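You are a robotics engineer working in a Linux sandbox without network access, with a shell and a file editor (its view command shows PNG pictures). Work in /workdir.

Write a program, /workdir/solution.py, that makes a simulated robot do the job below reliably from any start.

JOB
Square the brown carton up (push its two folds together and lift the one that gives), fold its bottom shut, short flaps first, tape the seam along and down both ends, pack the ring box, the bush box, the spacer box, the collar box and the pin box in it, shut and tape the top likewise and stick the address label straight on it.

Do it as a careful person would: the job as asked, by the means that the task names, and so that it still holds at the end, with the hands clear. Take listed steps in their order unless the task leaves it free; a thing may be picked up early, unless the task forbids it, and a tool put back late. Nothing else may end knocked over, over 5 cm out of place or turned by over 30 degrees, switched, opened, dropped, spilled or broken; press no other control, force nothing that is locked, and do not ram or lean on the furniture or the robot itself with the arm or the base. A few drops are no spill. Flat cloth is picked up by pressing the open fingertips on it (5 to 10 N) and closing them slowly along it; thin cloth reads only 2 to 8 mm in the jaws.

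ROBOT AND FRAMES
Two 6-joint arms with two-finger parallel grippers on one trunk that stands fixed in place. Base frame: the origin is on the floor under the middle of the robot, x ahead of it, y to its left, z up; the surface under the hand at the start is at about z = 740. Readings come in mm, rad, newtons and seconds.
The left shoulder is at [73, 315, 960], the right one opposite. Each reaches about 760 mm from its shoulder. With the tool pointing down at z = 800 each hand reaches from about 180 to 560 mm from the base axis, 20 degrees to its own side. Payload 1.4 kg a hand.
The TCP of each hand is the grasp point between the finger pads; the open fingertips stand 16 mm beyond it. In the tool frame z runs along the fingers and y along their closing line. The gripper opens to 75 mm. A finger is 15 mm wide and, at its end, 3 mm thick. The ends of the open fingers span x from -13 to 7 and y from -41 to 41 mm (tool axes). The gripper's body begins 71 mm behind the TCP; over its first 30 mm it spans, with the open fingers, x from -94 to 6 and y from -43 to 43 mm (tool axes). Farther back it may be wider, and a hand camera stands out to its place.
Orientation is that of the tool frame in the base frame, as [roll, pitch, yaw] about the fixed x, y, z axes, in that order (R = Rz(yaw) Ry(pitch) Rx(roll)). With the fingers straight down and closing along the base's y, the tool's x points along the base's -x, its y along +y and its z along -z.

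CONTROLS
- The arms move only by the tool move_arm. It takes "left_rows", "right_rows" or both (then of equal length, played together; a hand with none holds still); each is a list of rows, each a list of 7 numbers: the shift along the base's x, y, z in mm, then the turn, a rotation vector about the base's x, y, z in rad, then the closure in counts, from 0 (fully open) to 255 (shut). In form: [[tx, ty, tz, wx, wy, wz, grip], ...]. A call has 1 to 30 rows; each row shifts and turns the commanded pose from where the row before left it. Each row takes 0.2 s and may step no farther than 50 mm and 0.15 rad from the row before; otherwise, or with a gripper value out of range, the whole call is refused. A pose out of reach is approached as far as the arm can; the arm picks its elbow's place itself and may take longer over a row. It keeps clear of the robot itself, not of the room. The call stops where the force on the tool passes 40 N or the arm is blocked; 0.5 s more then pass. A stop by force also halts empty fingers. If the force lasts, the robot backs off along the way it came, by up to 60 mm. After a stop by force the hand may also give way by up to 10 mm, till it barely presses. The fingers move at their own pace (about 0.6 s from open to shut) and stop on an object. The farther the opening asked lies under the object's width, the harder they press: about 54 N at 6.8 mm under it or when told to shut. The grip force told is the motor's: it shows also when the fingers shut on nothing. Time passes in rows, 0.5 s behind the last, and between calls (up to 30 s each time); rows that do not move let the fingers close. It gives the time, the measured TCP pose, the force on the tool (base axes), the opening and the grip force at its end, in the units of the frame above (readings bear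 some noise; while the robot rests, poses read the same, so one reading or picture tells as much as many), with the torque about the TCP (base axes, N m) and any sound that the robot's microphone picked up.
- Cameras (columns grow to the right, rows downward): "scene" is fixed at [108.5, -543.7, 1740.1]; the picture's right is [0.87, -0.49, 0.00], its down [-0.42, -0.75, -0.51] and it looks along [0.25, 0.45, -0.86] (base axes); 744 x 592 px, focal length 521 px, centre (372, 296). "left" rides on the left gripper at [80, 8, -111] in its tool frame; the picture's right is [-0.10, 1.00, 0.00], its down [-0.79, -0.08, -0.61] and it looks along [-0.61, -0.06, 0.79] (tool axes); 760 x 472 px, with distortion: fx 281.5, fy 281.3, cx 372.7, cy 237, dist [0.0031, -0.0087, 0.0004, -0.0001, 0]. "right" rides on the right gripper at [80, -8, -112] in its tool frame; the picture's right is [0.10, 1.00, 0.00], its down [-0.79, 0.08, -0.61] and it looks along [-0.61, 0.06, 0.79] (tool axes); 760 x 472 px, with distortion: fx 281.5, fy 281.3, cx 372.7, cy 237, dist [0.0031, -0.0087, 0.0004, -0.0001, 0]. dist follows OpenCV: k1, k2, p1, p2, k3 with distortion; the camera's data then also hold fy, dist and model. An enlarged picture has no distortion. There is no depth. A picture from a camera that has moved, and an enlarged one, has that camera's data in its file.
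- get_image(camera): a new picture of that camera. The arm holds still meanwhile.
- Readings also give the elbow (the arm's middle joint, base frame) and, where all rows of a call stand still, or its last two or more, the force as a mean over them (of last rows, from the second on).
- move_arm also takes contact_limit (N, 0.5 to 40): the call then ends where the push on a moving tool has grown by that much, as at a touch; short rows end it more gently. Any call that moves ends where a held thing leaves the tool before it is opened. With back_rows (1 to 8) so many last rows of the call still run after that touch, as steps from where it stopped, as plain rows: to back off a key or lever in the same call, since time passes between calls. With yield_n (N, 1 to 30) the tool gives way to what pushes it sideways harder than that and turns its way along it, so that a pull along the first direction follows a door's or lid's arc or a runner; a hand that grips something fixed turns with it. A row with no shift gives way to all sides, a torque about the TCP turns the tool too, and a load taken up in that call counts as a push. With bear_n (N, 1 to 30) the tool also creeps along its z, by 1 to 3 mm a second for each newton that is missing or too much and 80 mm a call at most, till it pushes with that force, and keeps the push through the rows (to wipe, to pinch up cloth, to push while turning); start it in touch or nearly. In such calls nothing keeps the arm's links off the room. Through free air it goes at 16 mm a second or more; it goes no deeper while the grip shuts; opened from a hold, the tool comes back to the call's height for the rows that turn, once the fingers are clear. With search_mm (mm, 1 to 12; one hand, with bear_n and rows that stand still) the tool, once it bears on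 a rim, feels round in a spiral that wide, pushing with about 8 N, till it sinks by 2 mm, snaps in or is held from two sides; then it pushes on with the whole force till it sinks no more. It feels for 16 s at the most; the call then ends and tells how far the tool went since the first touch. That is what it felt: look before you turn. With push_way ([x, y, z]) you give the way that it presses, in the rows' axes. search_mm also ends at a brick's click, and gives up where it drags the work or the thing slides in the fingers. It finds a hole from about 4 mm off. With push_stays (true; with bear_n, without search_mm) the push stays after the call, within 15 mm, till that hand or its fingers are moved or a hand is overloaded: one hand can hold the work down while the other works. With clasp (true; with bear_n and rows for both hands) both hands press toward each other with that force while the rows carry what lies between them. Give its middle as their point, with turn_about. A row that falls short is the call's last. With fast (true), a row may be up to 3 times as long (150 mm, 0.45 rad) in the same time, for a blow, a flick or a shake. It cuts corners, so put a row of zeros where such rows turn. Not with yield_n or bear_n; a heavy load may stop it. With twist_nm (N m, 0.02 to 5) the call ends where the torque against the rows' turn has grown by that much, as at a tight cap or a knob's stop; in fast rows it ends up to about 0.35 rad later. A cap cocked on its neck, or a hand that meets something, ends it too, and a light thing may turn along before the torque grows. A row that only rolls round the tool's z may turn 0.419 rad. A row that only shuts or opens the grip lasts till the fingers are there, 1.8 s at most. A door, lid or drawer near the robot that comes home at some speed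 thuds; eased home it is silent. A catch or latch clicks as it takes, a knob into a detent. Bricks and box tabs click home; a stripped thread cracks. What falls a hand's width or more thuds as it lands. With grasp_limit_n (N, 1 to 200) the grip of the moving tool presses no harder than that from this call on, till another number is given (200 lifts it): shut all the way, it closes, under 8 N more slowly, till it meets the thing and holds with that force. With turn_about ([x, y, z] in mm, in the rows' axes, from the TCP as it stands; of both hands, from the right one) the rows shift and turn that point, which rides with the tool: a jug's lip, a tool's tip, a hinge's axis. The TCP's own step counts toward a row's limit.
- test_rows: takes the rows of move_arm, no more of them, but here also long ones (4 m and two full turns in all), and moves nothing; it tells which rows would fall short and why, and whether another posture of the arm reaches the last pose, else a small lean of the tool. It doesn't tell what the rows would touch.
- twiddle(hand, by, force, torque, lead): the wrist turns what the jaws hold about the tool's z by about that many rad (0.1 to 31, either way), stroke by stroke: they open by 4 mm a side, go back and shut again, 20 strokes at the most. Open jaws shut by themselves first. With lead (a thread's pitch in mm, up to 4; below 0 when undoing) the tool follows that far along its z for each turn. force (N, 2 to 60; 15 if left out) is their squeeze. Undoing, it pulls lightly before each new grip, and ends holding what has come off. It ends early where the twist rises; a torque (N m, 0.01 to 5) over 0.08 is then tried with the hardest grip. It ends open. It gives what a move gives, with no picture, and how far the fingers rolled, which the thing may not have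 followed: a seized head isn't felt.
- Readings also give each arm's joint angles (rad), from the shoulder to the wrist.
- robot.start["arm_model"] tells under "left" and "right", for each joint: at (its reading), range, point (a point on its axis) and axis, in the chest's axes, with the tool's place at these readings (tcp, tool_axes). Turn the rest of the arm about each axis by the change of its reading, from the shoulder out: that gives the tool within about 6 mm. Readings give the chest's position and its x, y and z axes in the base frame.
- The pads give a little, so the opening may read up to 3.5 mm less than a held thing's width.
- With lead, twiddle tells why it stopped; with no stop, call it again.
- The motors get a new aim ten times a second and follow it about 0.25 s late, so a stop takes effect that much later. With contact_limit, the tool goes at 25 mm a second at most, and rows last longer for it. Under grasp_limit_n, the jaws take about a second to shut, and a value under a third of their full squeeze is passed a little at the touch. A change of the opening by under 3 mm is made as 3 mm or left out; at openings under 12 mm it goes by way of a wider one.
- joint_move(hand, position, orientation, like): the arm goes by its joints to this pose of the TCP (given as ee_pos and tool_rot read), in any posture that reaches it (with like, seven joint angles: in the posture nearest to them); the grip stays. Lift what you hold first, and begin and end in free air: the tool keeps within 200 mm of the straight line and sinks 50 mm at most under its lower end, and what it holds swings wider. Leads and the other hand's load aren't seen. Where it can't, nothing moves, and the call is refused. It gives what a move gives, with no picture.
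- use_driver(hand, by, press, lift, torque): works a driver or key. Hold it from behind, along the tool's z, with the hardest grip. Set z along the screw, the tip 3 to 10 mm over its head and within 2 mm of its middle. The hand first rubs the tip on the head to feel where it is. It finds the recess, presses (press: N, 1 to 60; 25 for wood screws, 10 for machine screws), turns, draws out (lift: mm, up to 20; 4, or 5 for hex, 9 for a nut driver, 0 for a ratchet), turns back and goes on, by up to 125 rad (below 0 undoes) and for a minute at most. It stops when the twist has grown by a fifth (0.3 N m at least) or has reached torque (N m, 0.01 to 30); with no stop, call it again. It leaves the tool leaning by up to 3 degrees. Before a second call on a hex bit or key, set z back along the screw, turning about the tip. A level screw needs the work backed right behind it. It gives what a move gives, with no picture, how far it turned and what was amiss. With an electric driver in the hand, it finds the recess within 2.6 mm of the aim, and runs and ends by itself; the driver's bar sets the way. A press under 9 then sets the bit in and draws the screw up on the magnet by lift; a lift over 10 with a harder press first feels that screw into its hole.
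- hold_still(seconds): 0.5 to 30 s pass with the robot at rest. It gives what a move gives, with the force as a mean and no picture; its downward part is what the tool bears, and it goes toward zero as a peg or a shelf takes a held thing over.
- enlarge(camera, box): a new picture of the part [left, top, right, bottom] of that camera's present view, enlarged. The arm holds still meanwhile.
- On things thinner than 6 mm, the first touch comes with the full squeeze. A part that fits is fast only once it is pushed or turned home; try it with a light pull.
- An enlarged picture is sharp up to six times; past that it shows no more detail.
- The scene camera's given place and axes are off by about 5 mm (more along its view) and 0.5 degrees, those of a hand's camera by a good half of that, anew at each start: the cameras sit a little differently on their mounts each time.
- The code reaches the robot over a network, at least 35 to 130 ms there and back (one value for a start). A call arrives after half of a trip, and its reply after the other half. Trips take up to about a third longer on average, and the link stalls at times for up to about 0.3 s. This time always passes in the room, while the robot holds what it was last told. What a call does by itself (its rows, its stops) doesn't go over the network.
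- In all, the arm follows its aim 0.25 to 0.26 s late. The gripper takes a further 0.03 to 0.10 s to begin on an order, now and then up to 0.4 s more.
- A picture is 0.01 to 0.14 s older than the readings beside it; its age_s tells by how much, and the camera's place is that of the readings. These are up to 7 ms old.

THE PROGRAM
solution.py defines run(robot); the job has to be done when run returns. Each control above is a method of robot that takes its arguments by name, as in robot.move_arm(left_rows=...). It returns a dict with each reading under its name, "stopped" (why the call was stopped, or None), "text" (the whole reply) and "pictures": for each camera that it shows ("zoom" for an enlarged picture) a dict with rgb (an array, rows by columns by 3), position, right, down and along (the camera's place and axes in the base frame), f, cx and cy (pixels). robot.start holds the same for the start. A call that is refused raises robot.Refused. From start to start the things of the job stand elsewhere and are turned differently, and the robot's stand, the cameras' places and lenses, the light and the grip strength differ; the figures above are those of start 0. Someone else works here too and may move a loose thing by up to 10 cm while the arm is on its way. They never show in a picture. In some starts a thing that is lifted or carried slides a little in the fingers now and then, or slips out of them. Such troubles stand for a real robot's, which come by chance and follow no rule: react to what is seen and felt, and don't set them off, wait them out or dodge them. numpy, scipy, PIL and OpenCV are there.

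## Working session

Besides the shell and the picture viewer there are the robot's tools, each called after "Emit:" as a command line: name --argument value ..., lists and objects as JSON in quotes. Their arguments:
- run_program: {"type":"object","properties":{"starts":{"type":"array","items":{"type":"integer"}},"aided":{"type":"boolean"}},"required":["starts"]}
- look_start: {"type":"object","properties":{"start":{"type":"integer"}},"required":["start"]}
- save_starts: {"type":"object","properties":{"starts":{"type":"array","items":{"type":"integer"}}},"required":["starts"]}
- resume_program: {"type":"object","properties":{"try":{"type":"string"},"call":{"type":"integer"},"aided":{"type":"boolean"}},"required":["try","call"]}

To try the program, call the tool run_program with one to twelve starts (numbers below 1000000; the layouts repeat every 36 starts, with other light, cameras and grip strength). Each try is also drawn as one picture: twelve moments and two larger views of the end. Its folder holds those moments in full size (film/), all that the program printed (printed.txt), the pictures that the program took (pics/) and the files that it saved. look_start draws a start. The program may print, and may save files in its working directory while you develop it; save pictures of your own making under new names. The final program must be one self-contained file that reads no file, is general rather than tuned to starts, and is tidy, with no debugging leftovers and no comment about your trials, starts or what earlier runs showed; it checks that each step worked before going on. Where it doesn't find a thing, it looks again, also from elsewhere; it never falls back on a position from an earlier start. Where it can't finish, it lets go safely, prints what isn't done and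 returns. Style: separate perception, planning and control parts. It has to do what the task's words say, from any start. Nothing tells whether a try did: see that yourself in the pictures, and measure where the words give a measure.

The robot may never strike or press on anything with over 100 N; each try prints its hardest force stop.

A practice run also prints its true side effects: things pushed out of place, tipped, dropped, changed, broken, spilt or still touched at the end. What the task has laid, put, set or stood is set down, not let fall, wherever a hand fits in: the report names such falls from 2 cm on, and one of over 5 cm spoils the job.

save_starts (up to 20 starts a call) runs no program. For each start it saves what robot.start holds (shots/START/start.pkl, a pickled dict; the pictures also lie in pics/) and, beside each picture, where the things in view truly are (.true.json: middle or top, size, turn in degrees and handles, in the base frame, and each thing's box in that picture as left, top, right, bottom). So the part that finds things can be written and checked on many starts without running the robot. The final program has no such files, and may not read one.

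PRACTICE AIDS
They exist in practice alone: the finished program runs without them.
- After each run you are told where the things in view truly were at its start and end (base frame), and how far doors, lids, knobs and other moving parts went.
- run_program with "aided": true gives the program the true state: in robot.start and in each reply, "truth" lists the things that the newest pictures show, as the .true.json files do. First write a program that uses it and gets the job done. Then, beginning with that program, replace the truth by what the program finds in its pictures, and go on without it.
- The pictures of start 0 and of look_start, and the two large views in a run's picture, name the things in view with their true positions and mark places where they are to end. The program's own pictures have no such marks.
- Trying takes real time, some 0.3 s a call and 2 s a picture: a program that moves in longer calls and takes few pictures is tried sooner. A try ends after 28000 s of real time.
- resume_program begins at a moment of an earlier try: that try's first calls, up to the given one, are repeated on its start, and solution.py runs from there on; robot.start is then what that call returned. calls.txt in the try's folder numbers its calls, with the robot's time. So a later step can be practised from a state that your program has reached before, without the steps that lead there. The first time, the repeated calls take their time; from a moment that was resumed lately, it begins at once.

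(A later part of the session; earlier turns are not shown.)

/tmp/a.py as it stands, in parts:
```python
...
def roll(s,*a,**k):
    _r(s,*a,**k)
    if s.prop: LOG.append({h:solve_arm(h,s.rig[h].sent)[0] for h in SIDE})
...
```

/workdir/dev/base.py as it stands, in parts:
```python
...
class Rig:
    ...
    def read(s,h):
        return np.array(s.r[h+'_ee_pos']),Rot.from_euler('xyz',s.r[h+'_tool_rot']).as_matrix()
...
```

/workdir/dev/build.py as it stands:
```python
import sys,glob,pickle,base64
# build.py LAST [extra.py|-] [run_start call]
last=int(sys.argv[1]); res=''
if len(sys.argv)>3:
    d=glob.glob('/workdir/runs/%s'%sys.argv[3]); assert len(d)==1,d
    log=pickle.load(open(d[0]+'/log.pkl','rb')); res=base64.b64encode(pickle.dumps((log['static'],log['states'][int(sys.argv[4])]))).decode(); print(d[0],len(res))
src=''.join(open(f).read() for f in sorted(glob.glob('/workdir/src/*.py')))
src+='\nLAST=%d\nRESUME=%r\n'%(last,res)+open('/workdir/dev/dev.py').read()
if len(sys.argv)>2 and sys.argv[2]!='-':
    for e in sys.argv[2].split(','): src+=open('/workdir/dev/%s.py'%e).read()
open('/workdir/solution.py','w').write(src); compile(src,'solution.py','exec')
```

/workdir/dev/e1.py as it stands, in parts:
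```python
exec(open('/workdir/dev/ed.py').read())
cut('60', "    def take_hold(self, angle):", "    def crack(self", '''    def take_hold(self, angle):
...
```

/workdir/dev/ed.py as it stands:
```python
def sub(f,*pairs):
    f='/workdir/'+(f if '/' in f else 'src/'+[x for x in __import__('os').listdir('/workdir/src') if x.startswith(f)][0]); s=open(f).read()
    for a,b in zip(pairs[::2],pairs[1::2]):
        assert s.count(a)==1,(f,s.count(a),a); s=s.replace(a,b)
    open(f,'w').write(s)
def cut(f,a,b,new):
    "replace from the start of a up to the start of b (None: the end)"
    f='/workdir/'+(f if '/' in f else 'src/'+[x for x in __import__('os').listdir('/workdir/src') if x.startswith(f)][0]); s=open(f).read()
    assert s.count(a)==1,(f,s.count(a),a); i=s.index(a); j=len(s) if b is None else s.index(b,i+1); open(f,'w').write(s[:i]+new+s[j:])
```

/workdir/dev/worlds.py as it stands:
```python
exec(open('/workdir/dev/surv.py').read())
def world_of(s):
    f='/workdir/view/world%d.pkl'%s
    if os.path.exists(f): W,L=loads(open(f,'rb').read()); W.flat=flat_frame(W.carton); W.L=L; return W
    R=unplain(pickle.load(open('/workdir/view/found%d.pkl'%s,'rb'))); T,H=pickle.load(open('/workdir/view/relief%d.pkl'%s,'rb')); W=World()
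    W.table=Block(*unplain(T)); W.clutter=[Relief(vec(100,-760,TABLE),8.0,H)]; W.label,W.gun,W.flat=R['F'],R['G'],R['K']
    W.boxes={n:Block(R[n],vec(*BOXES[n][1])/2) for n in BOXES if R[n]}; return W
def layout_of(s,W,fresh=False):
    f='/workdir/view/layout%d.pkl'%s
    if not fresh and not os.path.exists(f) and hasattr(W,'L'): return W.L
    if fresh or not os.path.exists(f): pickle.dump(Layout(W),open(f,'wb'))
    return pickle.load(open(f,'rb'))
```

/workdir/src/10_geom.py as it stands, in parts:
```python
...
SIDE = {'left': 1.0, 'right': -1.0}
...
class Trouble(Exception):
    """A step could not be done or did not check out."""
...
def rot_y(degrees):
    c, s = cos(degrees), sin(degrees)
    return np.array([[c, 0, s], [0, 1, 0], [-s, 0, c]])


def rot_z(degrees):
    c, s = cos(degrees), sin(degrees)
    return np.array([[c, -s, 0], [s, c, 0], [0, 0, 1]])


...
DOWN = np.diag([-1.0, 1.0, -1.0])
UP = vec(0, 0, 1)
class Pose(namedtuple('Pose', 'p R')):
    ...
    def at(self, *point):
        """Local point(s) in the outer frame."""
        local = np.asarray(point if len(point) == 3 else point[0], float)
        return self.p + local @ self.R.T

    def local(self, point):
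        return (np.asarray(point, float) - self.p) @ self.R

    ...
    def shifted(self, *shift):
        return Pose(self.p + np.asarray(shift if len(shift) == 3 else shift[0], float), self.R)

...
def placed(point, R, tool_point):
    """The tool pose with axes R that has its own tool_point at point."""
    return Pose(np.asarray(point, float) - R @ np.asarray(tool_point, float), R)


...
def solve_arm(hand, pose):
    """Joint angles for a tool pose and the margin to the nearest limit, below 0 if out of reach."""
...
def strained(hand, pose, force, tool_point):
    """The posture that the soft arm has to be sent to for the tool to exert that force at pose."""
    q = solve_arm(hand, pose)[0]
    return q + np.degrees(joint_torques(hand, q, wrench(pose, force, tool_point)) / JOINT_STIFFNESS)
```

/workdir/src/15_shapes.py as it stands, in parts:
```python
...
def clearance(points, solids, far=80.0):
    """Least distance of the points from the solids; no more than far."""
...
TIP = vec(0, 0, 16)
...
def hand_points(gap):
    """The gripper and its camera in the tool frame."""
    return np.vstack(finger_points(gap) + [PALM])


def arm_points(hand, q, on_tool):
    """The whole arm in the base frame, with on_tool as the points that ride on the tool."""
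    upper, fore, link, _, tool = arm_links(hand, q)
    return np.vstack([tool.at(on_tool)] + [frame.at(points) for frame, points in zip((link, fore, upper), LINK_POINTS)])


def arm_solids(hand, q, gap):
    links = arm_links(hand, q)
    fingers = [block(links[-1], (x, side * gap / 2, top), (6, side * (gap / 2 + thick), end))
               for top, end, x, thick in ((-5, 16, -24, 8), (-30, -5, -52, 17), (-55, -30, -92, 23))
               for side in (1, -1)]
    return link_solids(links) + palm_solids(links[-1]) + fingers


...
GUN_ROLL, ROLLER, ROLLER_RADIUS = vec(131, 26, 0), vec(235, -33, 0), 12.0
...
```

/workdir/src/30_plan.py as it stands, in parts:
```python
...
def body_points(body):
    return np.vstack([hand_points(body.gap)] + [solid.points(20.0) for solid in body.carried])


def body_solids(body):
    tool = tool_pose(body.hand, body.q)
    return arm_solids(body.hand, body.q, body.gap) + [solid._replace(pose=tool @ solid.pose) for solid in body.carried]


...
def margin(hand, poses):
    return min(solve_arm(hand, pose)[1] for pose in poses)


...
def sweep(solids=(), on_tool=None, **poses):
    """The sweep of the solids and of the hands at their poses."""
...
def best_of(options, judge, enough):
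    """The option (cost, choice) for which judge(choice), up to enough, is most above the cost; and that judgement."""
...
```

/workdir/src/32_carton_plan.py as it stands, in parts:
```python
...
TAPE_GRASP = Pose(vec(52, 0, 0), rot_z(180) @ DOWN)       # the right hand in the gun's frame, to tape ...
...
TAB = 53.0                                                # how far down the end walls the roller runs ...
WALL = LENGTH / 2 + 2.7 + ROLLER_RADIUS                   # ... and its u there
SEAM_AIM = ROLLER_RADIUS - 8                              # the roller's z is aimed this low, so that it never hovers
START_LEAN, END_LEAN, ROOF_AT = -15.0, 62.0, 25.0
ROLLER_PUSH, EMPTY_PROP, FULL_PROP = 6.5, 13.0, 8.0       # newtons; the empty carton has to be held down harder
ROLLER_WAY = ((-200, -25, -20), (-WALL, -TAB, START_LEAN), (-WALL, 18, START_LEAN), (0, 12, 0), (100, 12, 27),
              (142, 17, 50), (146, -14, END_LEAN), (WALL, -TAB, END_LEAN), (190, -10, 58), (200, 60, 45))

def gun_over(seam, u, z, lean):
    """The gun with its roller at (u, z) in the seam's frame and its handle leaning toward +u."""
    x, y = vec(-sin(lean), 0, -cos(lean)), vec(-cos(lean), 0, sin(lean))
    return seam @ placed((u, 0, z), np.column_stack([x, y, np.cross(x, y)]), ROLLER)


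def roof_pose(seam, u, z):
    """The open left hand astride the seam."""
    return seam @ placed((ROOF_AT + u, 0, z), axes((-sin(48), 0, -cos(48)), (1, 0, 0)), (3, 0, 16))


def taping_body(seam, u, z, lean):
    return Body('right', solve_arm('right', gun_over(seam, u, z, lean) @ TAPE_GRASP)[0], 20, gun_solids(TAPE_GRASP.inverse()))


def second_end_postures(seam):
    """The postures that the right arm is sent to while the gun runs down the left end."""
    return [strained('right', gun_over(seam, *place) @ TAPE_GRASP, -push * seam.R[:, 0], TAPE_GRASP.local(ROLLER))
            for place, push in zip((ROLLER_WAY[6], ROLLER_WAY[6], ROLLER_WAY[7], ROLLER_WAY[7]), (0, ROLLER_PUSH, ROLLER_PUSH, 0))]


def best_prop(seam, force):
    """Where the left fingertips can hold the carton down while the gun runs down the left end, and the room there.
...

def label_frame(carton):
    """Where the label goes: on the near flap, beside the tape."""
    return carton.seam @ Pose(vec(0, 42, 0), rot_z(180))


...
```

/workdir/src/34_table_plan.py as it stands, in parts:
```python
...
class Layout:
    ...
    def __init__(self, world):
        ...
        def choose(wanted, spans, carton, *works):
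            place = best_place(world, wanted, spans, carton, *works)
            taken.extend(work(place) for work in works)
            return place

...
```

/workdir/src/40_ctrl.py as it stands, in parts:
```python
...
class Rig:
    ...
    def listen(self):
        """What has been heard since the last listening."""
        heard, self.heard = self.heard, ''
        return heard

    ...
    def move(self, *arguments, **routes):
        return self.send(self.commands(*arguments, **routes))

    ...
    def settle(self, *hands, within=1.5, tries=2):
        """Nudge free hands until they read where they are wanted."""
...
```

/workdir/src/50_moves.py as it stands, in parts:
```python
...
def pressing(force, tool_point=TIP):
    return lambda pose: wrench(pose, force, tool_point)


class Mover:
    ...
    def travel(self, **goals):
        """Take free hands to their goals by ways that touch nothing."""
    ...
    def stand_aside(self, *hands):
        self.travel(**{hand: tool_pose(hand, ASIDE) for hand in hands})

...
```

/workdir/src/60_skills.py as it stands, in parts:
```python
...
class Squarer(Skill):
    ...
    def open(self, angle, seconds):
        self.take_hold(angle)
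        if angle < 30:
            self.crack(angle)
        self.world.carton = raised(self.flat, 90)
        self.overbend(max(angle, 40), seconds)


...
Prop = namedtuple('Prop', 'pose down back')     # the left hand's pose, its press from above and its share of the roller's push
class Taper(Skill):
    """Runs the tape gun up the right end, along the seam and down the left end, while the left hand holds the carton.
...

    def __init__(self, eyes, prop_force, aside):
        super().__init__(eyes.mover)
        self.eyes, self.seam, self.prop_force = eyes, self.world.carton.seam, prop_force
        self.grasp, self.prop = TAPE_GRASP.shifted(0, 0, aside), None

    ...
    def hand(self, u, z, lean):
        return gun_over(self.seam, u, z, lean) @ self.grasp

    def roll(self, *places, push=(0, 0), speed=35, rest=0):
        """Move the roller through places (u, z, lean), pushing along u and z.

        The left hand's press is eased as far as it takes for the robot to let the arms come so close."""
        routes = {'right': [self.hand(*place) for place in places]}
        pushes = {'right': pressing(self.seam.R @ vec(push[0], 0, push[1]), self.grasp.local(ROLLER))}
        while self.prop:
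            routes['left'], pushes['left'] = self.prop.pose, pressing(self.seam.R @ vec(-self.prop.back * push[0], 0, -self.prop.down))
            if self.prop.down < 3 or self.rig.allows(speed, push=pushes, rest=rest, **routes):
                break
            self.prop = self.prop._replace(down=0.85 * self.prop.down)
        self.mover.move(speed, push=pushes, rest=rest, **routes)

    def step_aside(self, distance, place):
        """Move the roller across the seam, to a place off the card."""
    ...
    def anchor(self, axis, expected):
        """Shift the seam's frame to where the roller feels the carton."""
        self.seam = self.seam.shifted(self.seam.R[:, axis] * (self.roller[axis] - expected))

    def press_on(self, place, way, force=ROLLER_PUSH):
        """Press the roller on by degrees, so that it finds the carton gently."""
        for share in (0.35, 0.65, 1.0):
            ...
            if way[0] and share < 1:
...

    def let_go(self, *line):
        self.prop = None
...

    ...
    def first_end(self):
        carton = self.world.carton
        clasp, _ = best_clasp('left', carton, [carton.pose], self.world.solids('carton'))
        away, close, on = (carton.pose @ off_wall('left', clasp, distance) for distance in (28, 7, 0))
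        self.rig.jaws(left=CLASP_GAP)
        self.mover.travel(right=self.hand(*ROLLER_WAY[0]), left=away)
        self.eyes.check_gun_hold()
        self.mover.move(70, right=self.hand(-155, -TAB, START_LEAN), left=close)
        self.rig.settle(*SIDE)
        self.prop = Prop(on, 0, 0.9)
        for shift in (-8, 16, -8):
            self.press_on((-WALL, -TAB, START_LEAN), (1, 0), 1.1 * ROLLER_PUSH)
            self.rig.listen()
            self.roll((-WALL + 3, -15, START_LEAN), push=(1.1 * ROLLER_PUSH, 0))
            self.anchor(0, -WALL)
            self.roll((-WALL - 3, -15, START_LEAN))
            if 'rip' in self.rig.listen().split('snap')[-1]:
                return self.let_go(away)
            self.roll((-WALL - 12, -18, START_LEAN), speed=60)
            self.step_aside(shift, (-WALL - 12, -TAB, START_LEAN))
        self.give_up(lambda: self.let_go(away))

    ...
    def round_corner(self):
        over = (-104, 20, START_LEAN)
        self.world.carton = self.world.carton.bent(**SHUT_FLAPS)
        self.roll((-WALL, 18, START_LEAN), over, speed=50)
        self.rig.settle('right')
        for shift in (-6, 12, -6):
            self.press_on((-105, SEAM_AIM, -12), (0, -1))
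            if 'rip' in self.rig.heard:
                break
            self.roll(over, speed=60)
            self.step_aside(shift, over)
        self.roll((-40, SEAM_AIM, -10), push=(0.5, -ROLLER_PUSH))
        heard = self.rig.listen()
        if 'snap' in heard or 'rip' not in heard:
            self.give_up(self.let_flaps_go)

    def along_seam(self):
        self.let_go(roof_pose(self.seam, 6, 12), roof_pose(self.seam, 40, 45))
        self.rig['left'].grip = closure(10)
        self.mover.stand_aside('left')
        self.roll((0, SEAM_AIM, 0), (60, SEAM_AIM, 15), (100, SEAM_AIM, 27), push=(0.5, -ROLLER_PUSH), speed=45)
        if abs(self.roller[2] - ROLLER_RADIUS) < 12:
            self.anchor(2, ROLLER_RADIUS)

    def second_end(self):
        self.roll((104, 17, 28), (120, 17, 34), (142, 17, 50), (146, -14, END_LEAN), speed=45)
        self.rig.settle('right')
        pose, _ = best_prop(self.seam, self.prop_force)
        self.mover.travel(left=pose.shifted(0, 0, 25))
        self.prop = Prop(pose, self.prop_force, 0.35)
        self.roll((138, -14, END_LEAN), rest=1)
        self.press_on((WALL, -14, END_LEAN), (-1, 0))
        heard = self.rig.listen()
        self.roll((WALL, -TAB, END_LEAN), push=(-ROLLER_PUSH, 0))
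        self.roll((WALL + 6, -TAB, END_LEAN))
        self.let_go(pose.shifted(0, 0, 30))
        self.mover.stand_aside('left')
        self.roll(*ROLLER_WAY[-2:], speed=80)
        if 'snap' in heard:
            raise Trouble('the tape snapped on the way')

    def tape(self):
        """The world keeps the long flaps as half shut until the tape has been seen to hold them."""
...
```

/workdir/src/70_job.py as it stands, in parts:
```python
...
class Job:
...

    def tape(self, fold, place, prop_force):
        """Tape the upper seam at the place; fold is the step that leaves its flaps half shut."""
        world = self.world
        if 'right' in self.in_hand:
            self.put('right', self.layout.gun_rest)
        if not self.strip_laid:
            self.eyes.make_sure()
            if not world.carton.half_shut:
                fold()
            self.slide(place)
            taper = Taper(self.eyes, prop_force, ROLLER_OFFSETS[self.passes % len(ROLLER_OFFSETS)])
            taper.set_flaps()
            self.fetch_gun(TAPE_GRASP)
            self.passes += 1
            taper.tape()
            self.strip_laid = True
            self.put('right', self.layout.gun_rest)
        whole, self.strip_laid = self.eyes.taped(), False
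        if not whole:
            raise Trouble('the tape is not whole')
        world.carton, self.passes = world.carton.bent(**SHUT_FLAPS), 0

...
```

```bash
cd /workdir; grep -n 'END_LEAN\|ROLLER_WAY\|_PROP\|prop_force\|best_prop\|taping_sweep' src/*.py dev/*.py | cut -c1-170; cat > /tmp/e.py <<'E'
exec(open('dev/ed.py').read())
cut('32','START_LEAN, END_LEAN, ROOF_AT','def gun_over','''START_LEAN, ROOF_AT, ROLLER_PUSH = -15.0, 25.0, 6.5
WAY_ON = ((-200, -25, -20), (-WALL, -TAB, START_LEAN), (-WALL, 18, START_LEAN), (0, 12, 0), (100, 12, 27), (142, 17, 50))
WAY_OFF = ((190, -10, 58), (200, 60, 45))
Taping = namedtuple('Taping', 'press lean')               # at the left end: the left hand's press and the gun's lean
EMPTY, FULL = Taping(13.0, 72.0), Taping(8.0, 62.0)       # the empty carton is lighter and stands taller


def end_run(taping):
    """The roller's places (u, z, lean) off the top of the left end and at the foot of its tab."""
    return (146, -14, taping.lean), (WALL, -TAB, taping.lean)


''')
cut('32','def second_end_postures','def label_frame','''def best_prop(seam, taping, faults=(0, 0)):
    """Where the left fingertips can hold the carton down while the gun runs down the left end, and the room there.

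    The robot keeps the arms apart as they are sent, so their strain and their faults (left, right) count too."""
    on_tool = hand_points(10)
    solids = [solid for place in end_run(taping) for solid in body_solids(taping_body(seam, *place))]
    postures = [strained('right', gun_over(seam, *place) @ TAPE_GRASP, -push * seam.R[:, 0], TAPE_GRASP.local(ROLLER))
                for place, push in product(end_run(taping), (0, ROLLER_PUSH))]
    sent = [solid for q in postures for solid in arm_solids('right', q - faults[1], 20)]
    turns = ((-95, -45), (-95, 0), (-75, 45), (-55, 45), (-20, -45))
    options = [(lean / 6 + abs(w) * taping.press / 60, placed(seam.at(u, w, 0), rot_z(yaw) @ rot_y(-lean) @ DOWN @ rot_z(spin), TIP))
               for u, w, (yaw, spin), lean in product((20, 45, 70), (-45, -20, 0), turns, (35, 45, 55))]

    def room(pose):
        least = 2.5 * margin('left', [pose, pose.shifted(0, 0, 25)])
        if least > 0:
            least = min(least, clearance(arm_points('left', solve_arm('left', pose)[0], on_tool), solids))
        if least > 0:
            least = min(least, clearance(arm_points('left', strained('left', pose, -taping.press * UP, TIP) - faults[0], on_tool), sent) - 8)
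        return least

    return best_of(options, room, 24)


def taping_sweep(carton, taping):
    seam, way = carton.seam, WAY_ON + end_run(taping) + WAY_OFF
    out = (sweep(carton.solids(), hand_points(72), left=[roof_pose(seam, 0, z) for z in (0, 90)])
           | sweep(on_tool=body_points(taping_body(seam, *way[0])), right=[gun_over(seam, *place) @ TAPE_GRASP for place in way]))
    return out._replace(spare=min(out.spare, best_prop(seam, taping)[1])) if out.spare > 0 else out


''')
sub('34','EMPTY_PROP','EMPTY','FULL_PROP','FULL')
sub('70','EMPTY_PROP','EMPTY','FULL_PROP','FULL','def tape(self, fold, place, prop_force)','def tape(self, fold, place, taping)','Taper(self.eyes, prop_force,','Taper(self.eyes, taping,')
sub('60',"def __init__(self, eyes, prop_force, aside):","def __init__(self, eyes, taping, aside):",
"self.eyes, self.seam, self.prop_force = eyes, self.world.carton.seam, prop_force","self.eyes, self.seam, self.taping = eyes, self.world.carton.seam, taping",
"""            self.prop = self.prop._replace(down=0.85 * self.prop.down)
""","""            self.prop = self.prop._replace(down=0.85 * self.prop.down)
            if self.rig['left'].torque.any():
                self.mover.move(push={'left': pressing(-self.prop.down * UP)}, left=self.prop.pose)
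""","self.hand(*ROLLER_WAY[0])","self.hand(*WAY_ON[0])",
"""            self.roll((-WALL + 3, -15, START_LEAN), push""","""            self.roll((-WALL + 3, -12, START_LEAN), push""",
"self.roll((-WALL - 3, -15, START_LEAN))","self.roll((-WALL - 3, -12, START_LEAN))",
"over = (-104, 20, START_LEAN)","over = (-107, 20, START_LEAN)","self.press_on((-105, SEAM_AIM, -12), (0, -1))","self.press_on((-108, SEAM_AIM, -12), (0, -1))",
"""        self.roll((-40, SEAM_AIM, -10), push=(0.5, -ROLLER_PUSH))
""","""        self.anchor(2, SEAM_AIM + 2)
        self.roll((-40, SEAM_AIM, -10), push=(0.5, -1.1 * ROLLER_PUSH))
""","(100, SEAM_AIM, 27), push=(0.5, -ROLLER_PUSH)","(100, SEAM_AIM, 27), push=(0.5, -1.1 * ROLLER_PUSH)")
cut('60','    def second_end(self):','        if \'snap\' in heard:\n            raise Trouble(\'the tape snapped','''    def second_end(self):
        lean = self.taping.lean
        self.roll((104, 17, 28), (120, 17, 34), WAY_ON[-1], end_run(self.taping)[0], speed=45)
        self.rig.settle('right')
        pose, _ = best_prop(self.seam, self.taping, [self.rig[hand].fault[:6] for hand in SIDE])
        self.mover.travel(left=pose.shifted(0, 0, 25))
        self.prop = Prop(pose, self.taping.press, 0.35)
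        self.roll((138, -14, lean), rest=1)
        self.press_on((WALL, -14, lean), (-1, 0))
        heard = self.rig.listen()
        self.roll((WALL, -TAB, lean), push=(-ROLLER_PUSH, 0))
        self.roll((WALL + 6, -TAB, lean))
        self.let_go(pose.shifted(0, 0, 30))
        self.mover.stand_aside('left')
        self.roll(*WAY_OFF, speed=80)
''')
E
python3 /tmp/e.py; grep -n 'END_LEAN\|ROLLER_WAY\|_PROP\b\|prop_force' src/*.py; grep -n '^SIDE\|^OTHER' src/*.py; cat dev/lay.py
```

```text
src/32_carton_plan.py:199:START_LEAN, END_LEAN, ROOF_AT = -15.0, 62.0, 25.0
src/32_carton_plan.py:200:ROLLER_PUSH, EMPTY_PROP, FULL_PROP = 6.5, 13.0, 8.0       # newtons; the empty carton has to be held down harder
src/32_carton_plan.py:201:ROLLER_WAY = ((-200, -25, -20), (-WALL, -TAB, START_LEAN), (-WALL, 18, START_LEAN), (0, 12, 0), (100, 12, 27),
src/32_carton_plan.py:202:              (142, 17, 50), (146, -14, END_LEAN), (WALL, -TAB, END_LEAN), (190, -10, 58), (200, 60, 45))
src/32_carton_plan.py:223:            for place, push in zip((ROLLER_WAY[6], ROLLER_WAY[6], ROLLER_WAY[7], ROLLER_WAY[7]), (0, ROLLER_PUSH, ROLLER_PUSH, 0))]
src/32_carton_plan.py:226:def best_prop(seam, force):
src/32_carton_plan.py:231:    solids = [solid for place in ROLLER_WAY[6:8] for solid in body_solids(taping_body(seam, *place))]
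src/32_carton_plan.py:243:def taping_sweep(carton, prop):
src/32_carton_plan.py:246:           | sweep(on_tool=body_points(taping_body(seam, *ROLLER_WAY[0])), right=[gun_over(seam, *place) @ TAPE_GRASP for place in ROLLER_WAY]))
src/32_carton_plan.py:247:    return out._replace(spare=min(out.spare, best_prop(seam, prop)[1])) if out.spare > 0 else out
src/34_table_plan.py:229:        self.bottom = choose((425, -115, 48), turned, closed, lambda place: taping_sweep(closed.moved(place), EMPTY_PROP),
src/34_table_plan.py:233:        self.top = choose((440, -85, 36), turned, full, lambda place: taping_sweep(full.moved(place), FULL_PROP) | labelling_sweep(full.moved(pla
src/60_skills.py:273:    def __init__(self, eyes, prop_force, aside):
src/60_skills.py:275:        self.eyes, self.seam, self.prop_force = eyes, self.world.carton.seam, prop_force
src/60_skills.py:330:        self.mover.travel(right=self.hand(*ROLLER_WAY[0]), left=away)
src/60_skills.py:392:        self.roll((104, 17, 28), (120, 17, 34), (142, 17, 50), (146, -14, END_LEAN), speed=45)
src/60_skills.py:394:        pose, _ = best_prop(self.seam, self.prop_force)
src/60_skills.py:396:        self.prop = Prop(pose, self.prop_force, 0.35)
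src/60_skills.py:397:        self.roll((138, -14, END_LEAN), rest=1)
src/60_skills.py:398:        self.press_on((WALL, -14, END_LEAN), (-1, 0))
src/60_skills.py:400:        self.roll((WALL, -TAB, END_LEAN), push=(-ROLLER_PUSH, 0))
src/60_skills.py:401:        self.roll((WALL + 6, -TAB, END_LEAN))
src/60_skills.py:404:        self.roll(*ROLLER_WAY[-2:], speed=80)
src/70_job.py:28:                ('tape the bottom', lambda: self.tape(self.fold_bottom, self.layout.bottom, EMPTY_PROP)),
src/70_job.py:32:                ('tape the top', lambda: self.tape(self.fold_top, self.layout.top, FULL_PROP)),
src/70_job.py:265:    def tape(self, fold, place, prop_force):
src/70_job.py:275:            taper = Taper(self.eyes, prop_force, ROLLER_OFFSETS[self.passes % len(ROLLER_OFFSETS)])
dev/cl.py:11:print(best_prop(seam,13)[1],seam.local(best_prop(seam,13)[0].at(TIP)))
dev/e2.py:10:    P=best_prop(S,body_solids(R)+body_solids(g['right'].body)); print(S.local(P.at(TIP)),solve_arm('left',P))
dev/t1.py:11:        P=best_prop(S,body_solids(R)); q=solve_arm('left',P)[0]; print('  prop',S.local(P.at(TIP)),q,clearance(arm_points('left',q,hand_points(10)),body_soli
dev/x3.py:7:    s.mover.travel(right=s.hand(*ROLLER_WAY[0]),left=away)
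dev/x4.py:8:    s.mover.travel(right=s.hand(*ROLLER_WAY[0]),left=away)
dev/x5.py:15:        s.mover.travel(right=s.hand(*ROLLER_WAY[0])); side=gun_state(s)
src/10_geom.py:19:SIDE = {'left': 1.0, 'right': -1.0}
src/10_geom.py:20:OTHER = {'left': 'right', 'right': 'left'}
exec(open('/workdir/dev/worlds.py').read())
ALL=list(range(36))
if __name__=='__main__':
    k=int(sys.argv[1])
    for s in ALL[k::2]:
        W=world_of(s); W.carton=raised(W.flat,FLAT); t=time.time()
        try: L=layout_of(s,W,True); print(s,*[getattr(L,k) for k in 'squaring folding bottom tipping packing top'.split()],L.gun_rest.p[:2],'%.0f'%L.gun_rest.yaw,'%.0fs'%(time.time()-t),flush=True)
        except Trouble as e: print(s,e)
```

```bash
cd /workdir; python3 - <<'E'
exec(open('dev/ed.py').read())
sub('34','choose((425, -115, 48), turned','choose((450, -115, 42), turned')
E
export OMP_NUM_THREADS=1; (python3 dev/lay.py 0 > /tmp/l0.txt 2>&1 & python3 dev/lay.py 1 > /tmp/l1.txt 2>&1; wait); sort -n /tmp/l0.txt /tmp/l1.txt | sed 's/  */ /g; s/\[ /[/g; s/\.//g' | cut -c1-130
```

```text
0 [390 -35 0] [400 0 0] [450 -115 36] [400 -25 0] [390 0 0] [440 -85 36] [350 -400] -90 20s
1 [450 -35 0] [420 0 0] [450 -115 42] [440 0 0] [410 0 0] [460 -85 36] [410 -420] -90 9s
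2 [410 -10 0] [400 0 0] [450 -115 42] [420 0 0] [390 0 0] [440 -85 36] [390 -460] -100 3s
3 [370 -35 0] [340 -25 0] [450 -115 36] [400 -25 0] [410 -25 0] [440 -85 36] [330 -400] -90 13s
4 [410 -60 0] [400 0 0] [450 -115 42] [420 0 0] [390 0 0] [440 -85 36] [350 -420] -100 5s
5 [410 -35 0] [400 0 0] [450 -115 42] [400 0 0] [390 0 0] [440 -85 36] [330 -340] -80 2s
6 [410 -35 0] [400 0 0] [450 -115 42] [420 0 0] [390 0 0] [440 -85 36] [370 -460] -100 3s
7 [410 -35 0] [400 0 0] [450 -115 42] [420 0 0] [390 0 0] [440 -85 36] [370 -400] -90 3s
8 [390 -35 0] [400 0 0] [430 -115 30] [380 -50 0] [390 -50 0] [420 -85 30] [290 -360] -90 30s
9 [390 -60 0] [380 -25 0] [430 -115 30] [380 -50 0] [370 0 0] [420 -85 30] [310 -420] -100 29s
10 [370 -35 0] [340 -25 0] [450 -115 42] [400 0 0] [390 0 0] [440 -85 36] [330 -460] -110 14s
11 [410 -35 0] [400 0 0] [450 -115 42] [420 0 0] [390 0 0] [440 -85 36] [350 -400] -90 3s
12 [430 -35 0] [400 0 0] [450 -115 42] [420 0 0] [390 0 0] [440 -85 36] [350 -360] -80 3s
13 [410 -35 0] [400 0 0] [430 -115 30] [400 -25 0] [390 -25 0] [420 -85 30] [230 -360] -90 32s
14 [470 -60 0] [420 0 0] [470 -115 42] [460 -50 0] [430 0 0] [460 -85 36] [370 -360] -80 11s
15 [410 -35 0] [400 0 0] [450 -115 42] [400 0 0] [410 -25 0] [440 -85 36] [350 -460] -100 4s
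16 [330 -60 0] [340 -25 0] [430 -115 30] [380 -50 0] [370 0 0] [440 -85 30] [270 -420] -100 29s
17 [430 -35 0] [400 0 0] [450 -115 42] [420 0 0] [390 0 0] [440 -85 36] [390 -400] -90 4s
18 [410 15 0] [400 0 0] [450 -115 42] [400 0 0] [390 0 0] [440 -85 36] [390 -420] -110 3s
19 [410 -35 0] [400 0 0] [450 -115 42] [420 0 0] [390 0 0] [440 -85 36] [370 -400] -90 3s
20 [410 -35 0] [400 0 0] [450 -115 42] [400 0 0] [390 0 0] [440 -85 36] [370 -460] -100 3s
21 [430 -35 0] [400 0 0] [450 -115 42] [420 0 0] [390 0 0] [440 -85 36] [390 -400] -90 3s
22 [370 -60 0] [380 -25 0] [450 -115 42] [400 0 0] [390 -25 0] [440 -85 36] [330 -460] -100 15s
23 [330 -60 0] [340 -25 0] [430 -115 30] [380 -50 0] [410 -75 0] [440 -85 36] [270 -440] -110 30s
24 [350 -60 0] [340 -25 0] [430 -115 30] [380 -50 0] [410 -75 0] [440 -85 36] [290 -460] -110 29s
25 [470 -35 0] [420 0 0] [470 -115 42] [460 -50 0] [430 0 0] [460 -85 36] [370 -360] -80 9s
26 [410 15 0] [400 0 0] [450 -115 42] [420 0 0] [390 0 0] [440 -85 36] [390 -420] -110 3s
27 [390 -35 0] [400 0 0] [430 -115 30] [400 -25 0] [410 -25 0] [440 -85 30] [310 -340] -80 36s
28 [410 -60 0] [400 0 0] [450 -90 42] [400 -25 0] [390 0 0] [440 -85 36] [350 -420] -100 17s
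29 [430 -35 0] [400 0 0] [450 -115 42] [420 0 0] [390 0 0] [440 -85 36] [390 -460] -100 3s
30 [410 -60 0] [400 0 0] [430 -115 30] [380 -50 0] [390 -50 0] [420 -85 30] [250 -360] -90 27s
31 [470 -60 0] [420 0 0] [470 -115 42] [460 -50 0] [430 0 0] [460 -85 30] [390 -420] -90 10s
32 [430 -10 0] [400 25 0] [450 -115 42] [420 0 0] [390 0 0] [440 -85 36] [350 -360] -80 5s
33 [470 15 0] [440 25 0] [510 -115 42] [480 -25 0] [450 25 0] [500 -110 30] [390 -360] -80 16s
34 [390 -60 0] [380 -25 0] [450 -115 42] [400 0 0] [390 -25 0] [440 -85 36] [330 -460] -110 14s
35 [350 15 0] [360 25 0] [450 -140 36] [420 0 0] [390 -25 0] [440 -85 36] [290 -360] -90 26s
```

```bash
cd /workdir; export OMP_NUM_THREADS=1; (python3 dev/mock.py 0 0 33 0 > /tmp/m1.txt 2>&1 & python3 dev/mock.py 0 0 26 35 > /tmp/m2.txt 2>&1; wait; cat /tmp/m1.txt /tmp/m2.txt | cut -c1-500); python3 dev/build.py 14 - && python3 -c "compile(open('solution.py').read(),'s','exec')" && grep -n '^LAST\|^RESUME' solution.py | cut -c1-60
```

```text
33 0 moves 811 cpu 33 [4, 3, 3, 5, 3, 1, 1, 1, 1, 1, 1, 4, 1, 2, 0] ['put l [410. 410.]', 'put l [494. 410.]', 'draw left lean 10 [612. 423.]->[559. 437.]', "REACH right -3.0 in ['mock', 'attempt', 'square_up', 'drag', 'move']", "REACH right -2.6 in ['mock', 'attempt', 'square_up', 'drag', 'move']", "REACH left -8.3 in ['mock', 'attempt', 'fold_bottom', 'crease_longs', 'move']", 'packR']
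0 0 moves 804 cpu 36 [6, 3, 3, 5, 4, 1, 1, 1, 1, 1, 1, 5, 1, 1, 0] ['put l [284. 536.]', 'put r [ 256. -494.]', 'put l [312. 340.]', 'packR']
26 0 moves 848 cpu 37 [6, 4, 3, 5, 4, 1, 1, 1, 1, 1, 1, 5, 1, 3, 0] ['put l [326. 564.]', 'put l [438. 382.]', 'put r [ 480. -396.]', 'draw left lean 10 [539. 399.]->[496. 325.]', 'put l [326. 354.]', 'packR']
35 0 moves 803 cpu 35 [3, 5, 4, 5, 3, 1, 1, 1, 1, 1, 1, 5, 1, 3, 0] ['put r [ 382. -396.]', 'draw left lean 10 [468. 324.]->[439. 317.]', 'put l [340. 438.]', 'packR']
3342:LAST=14
3343:RESUME=''
```

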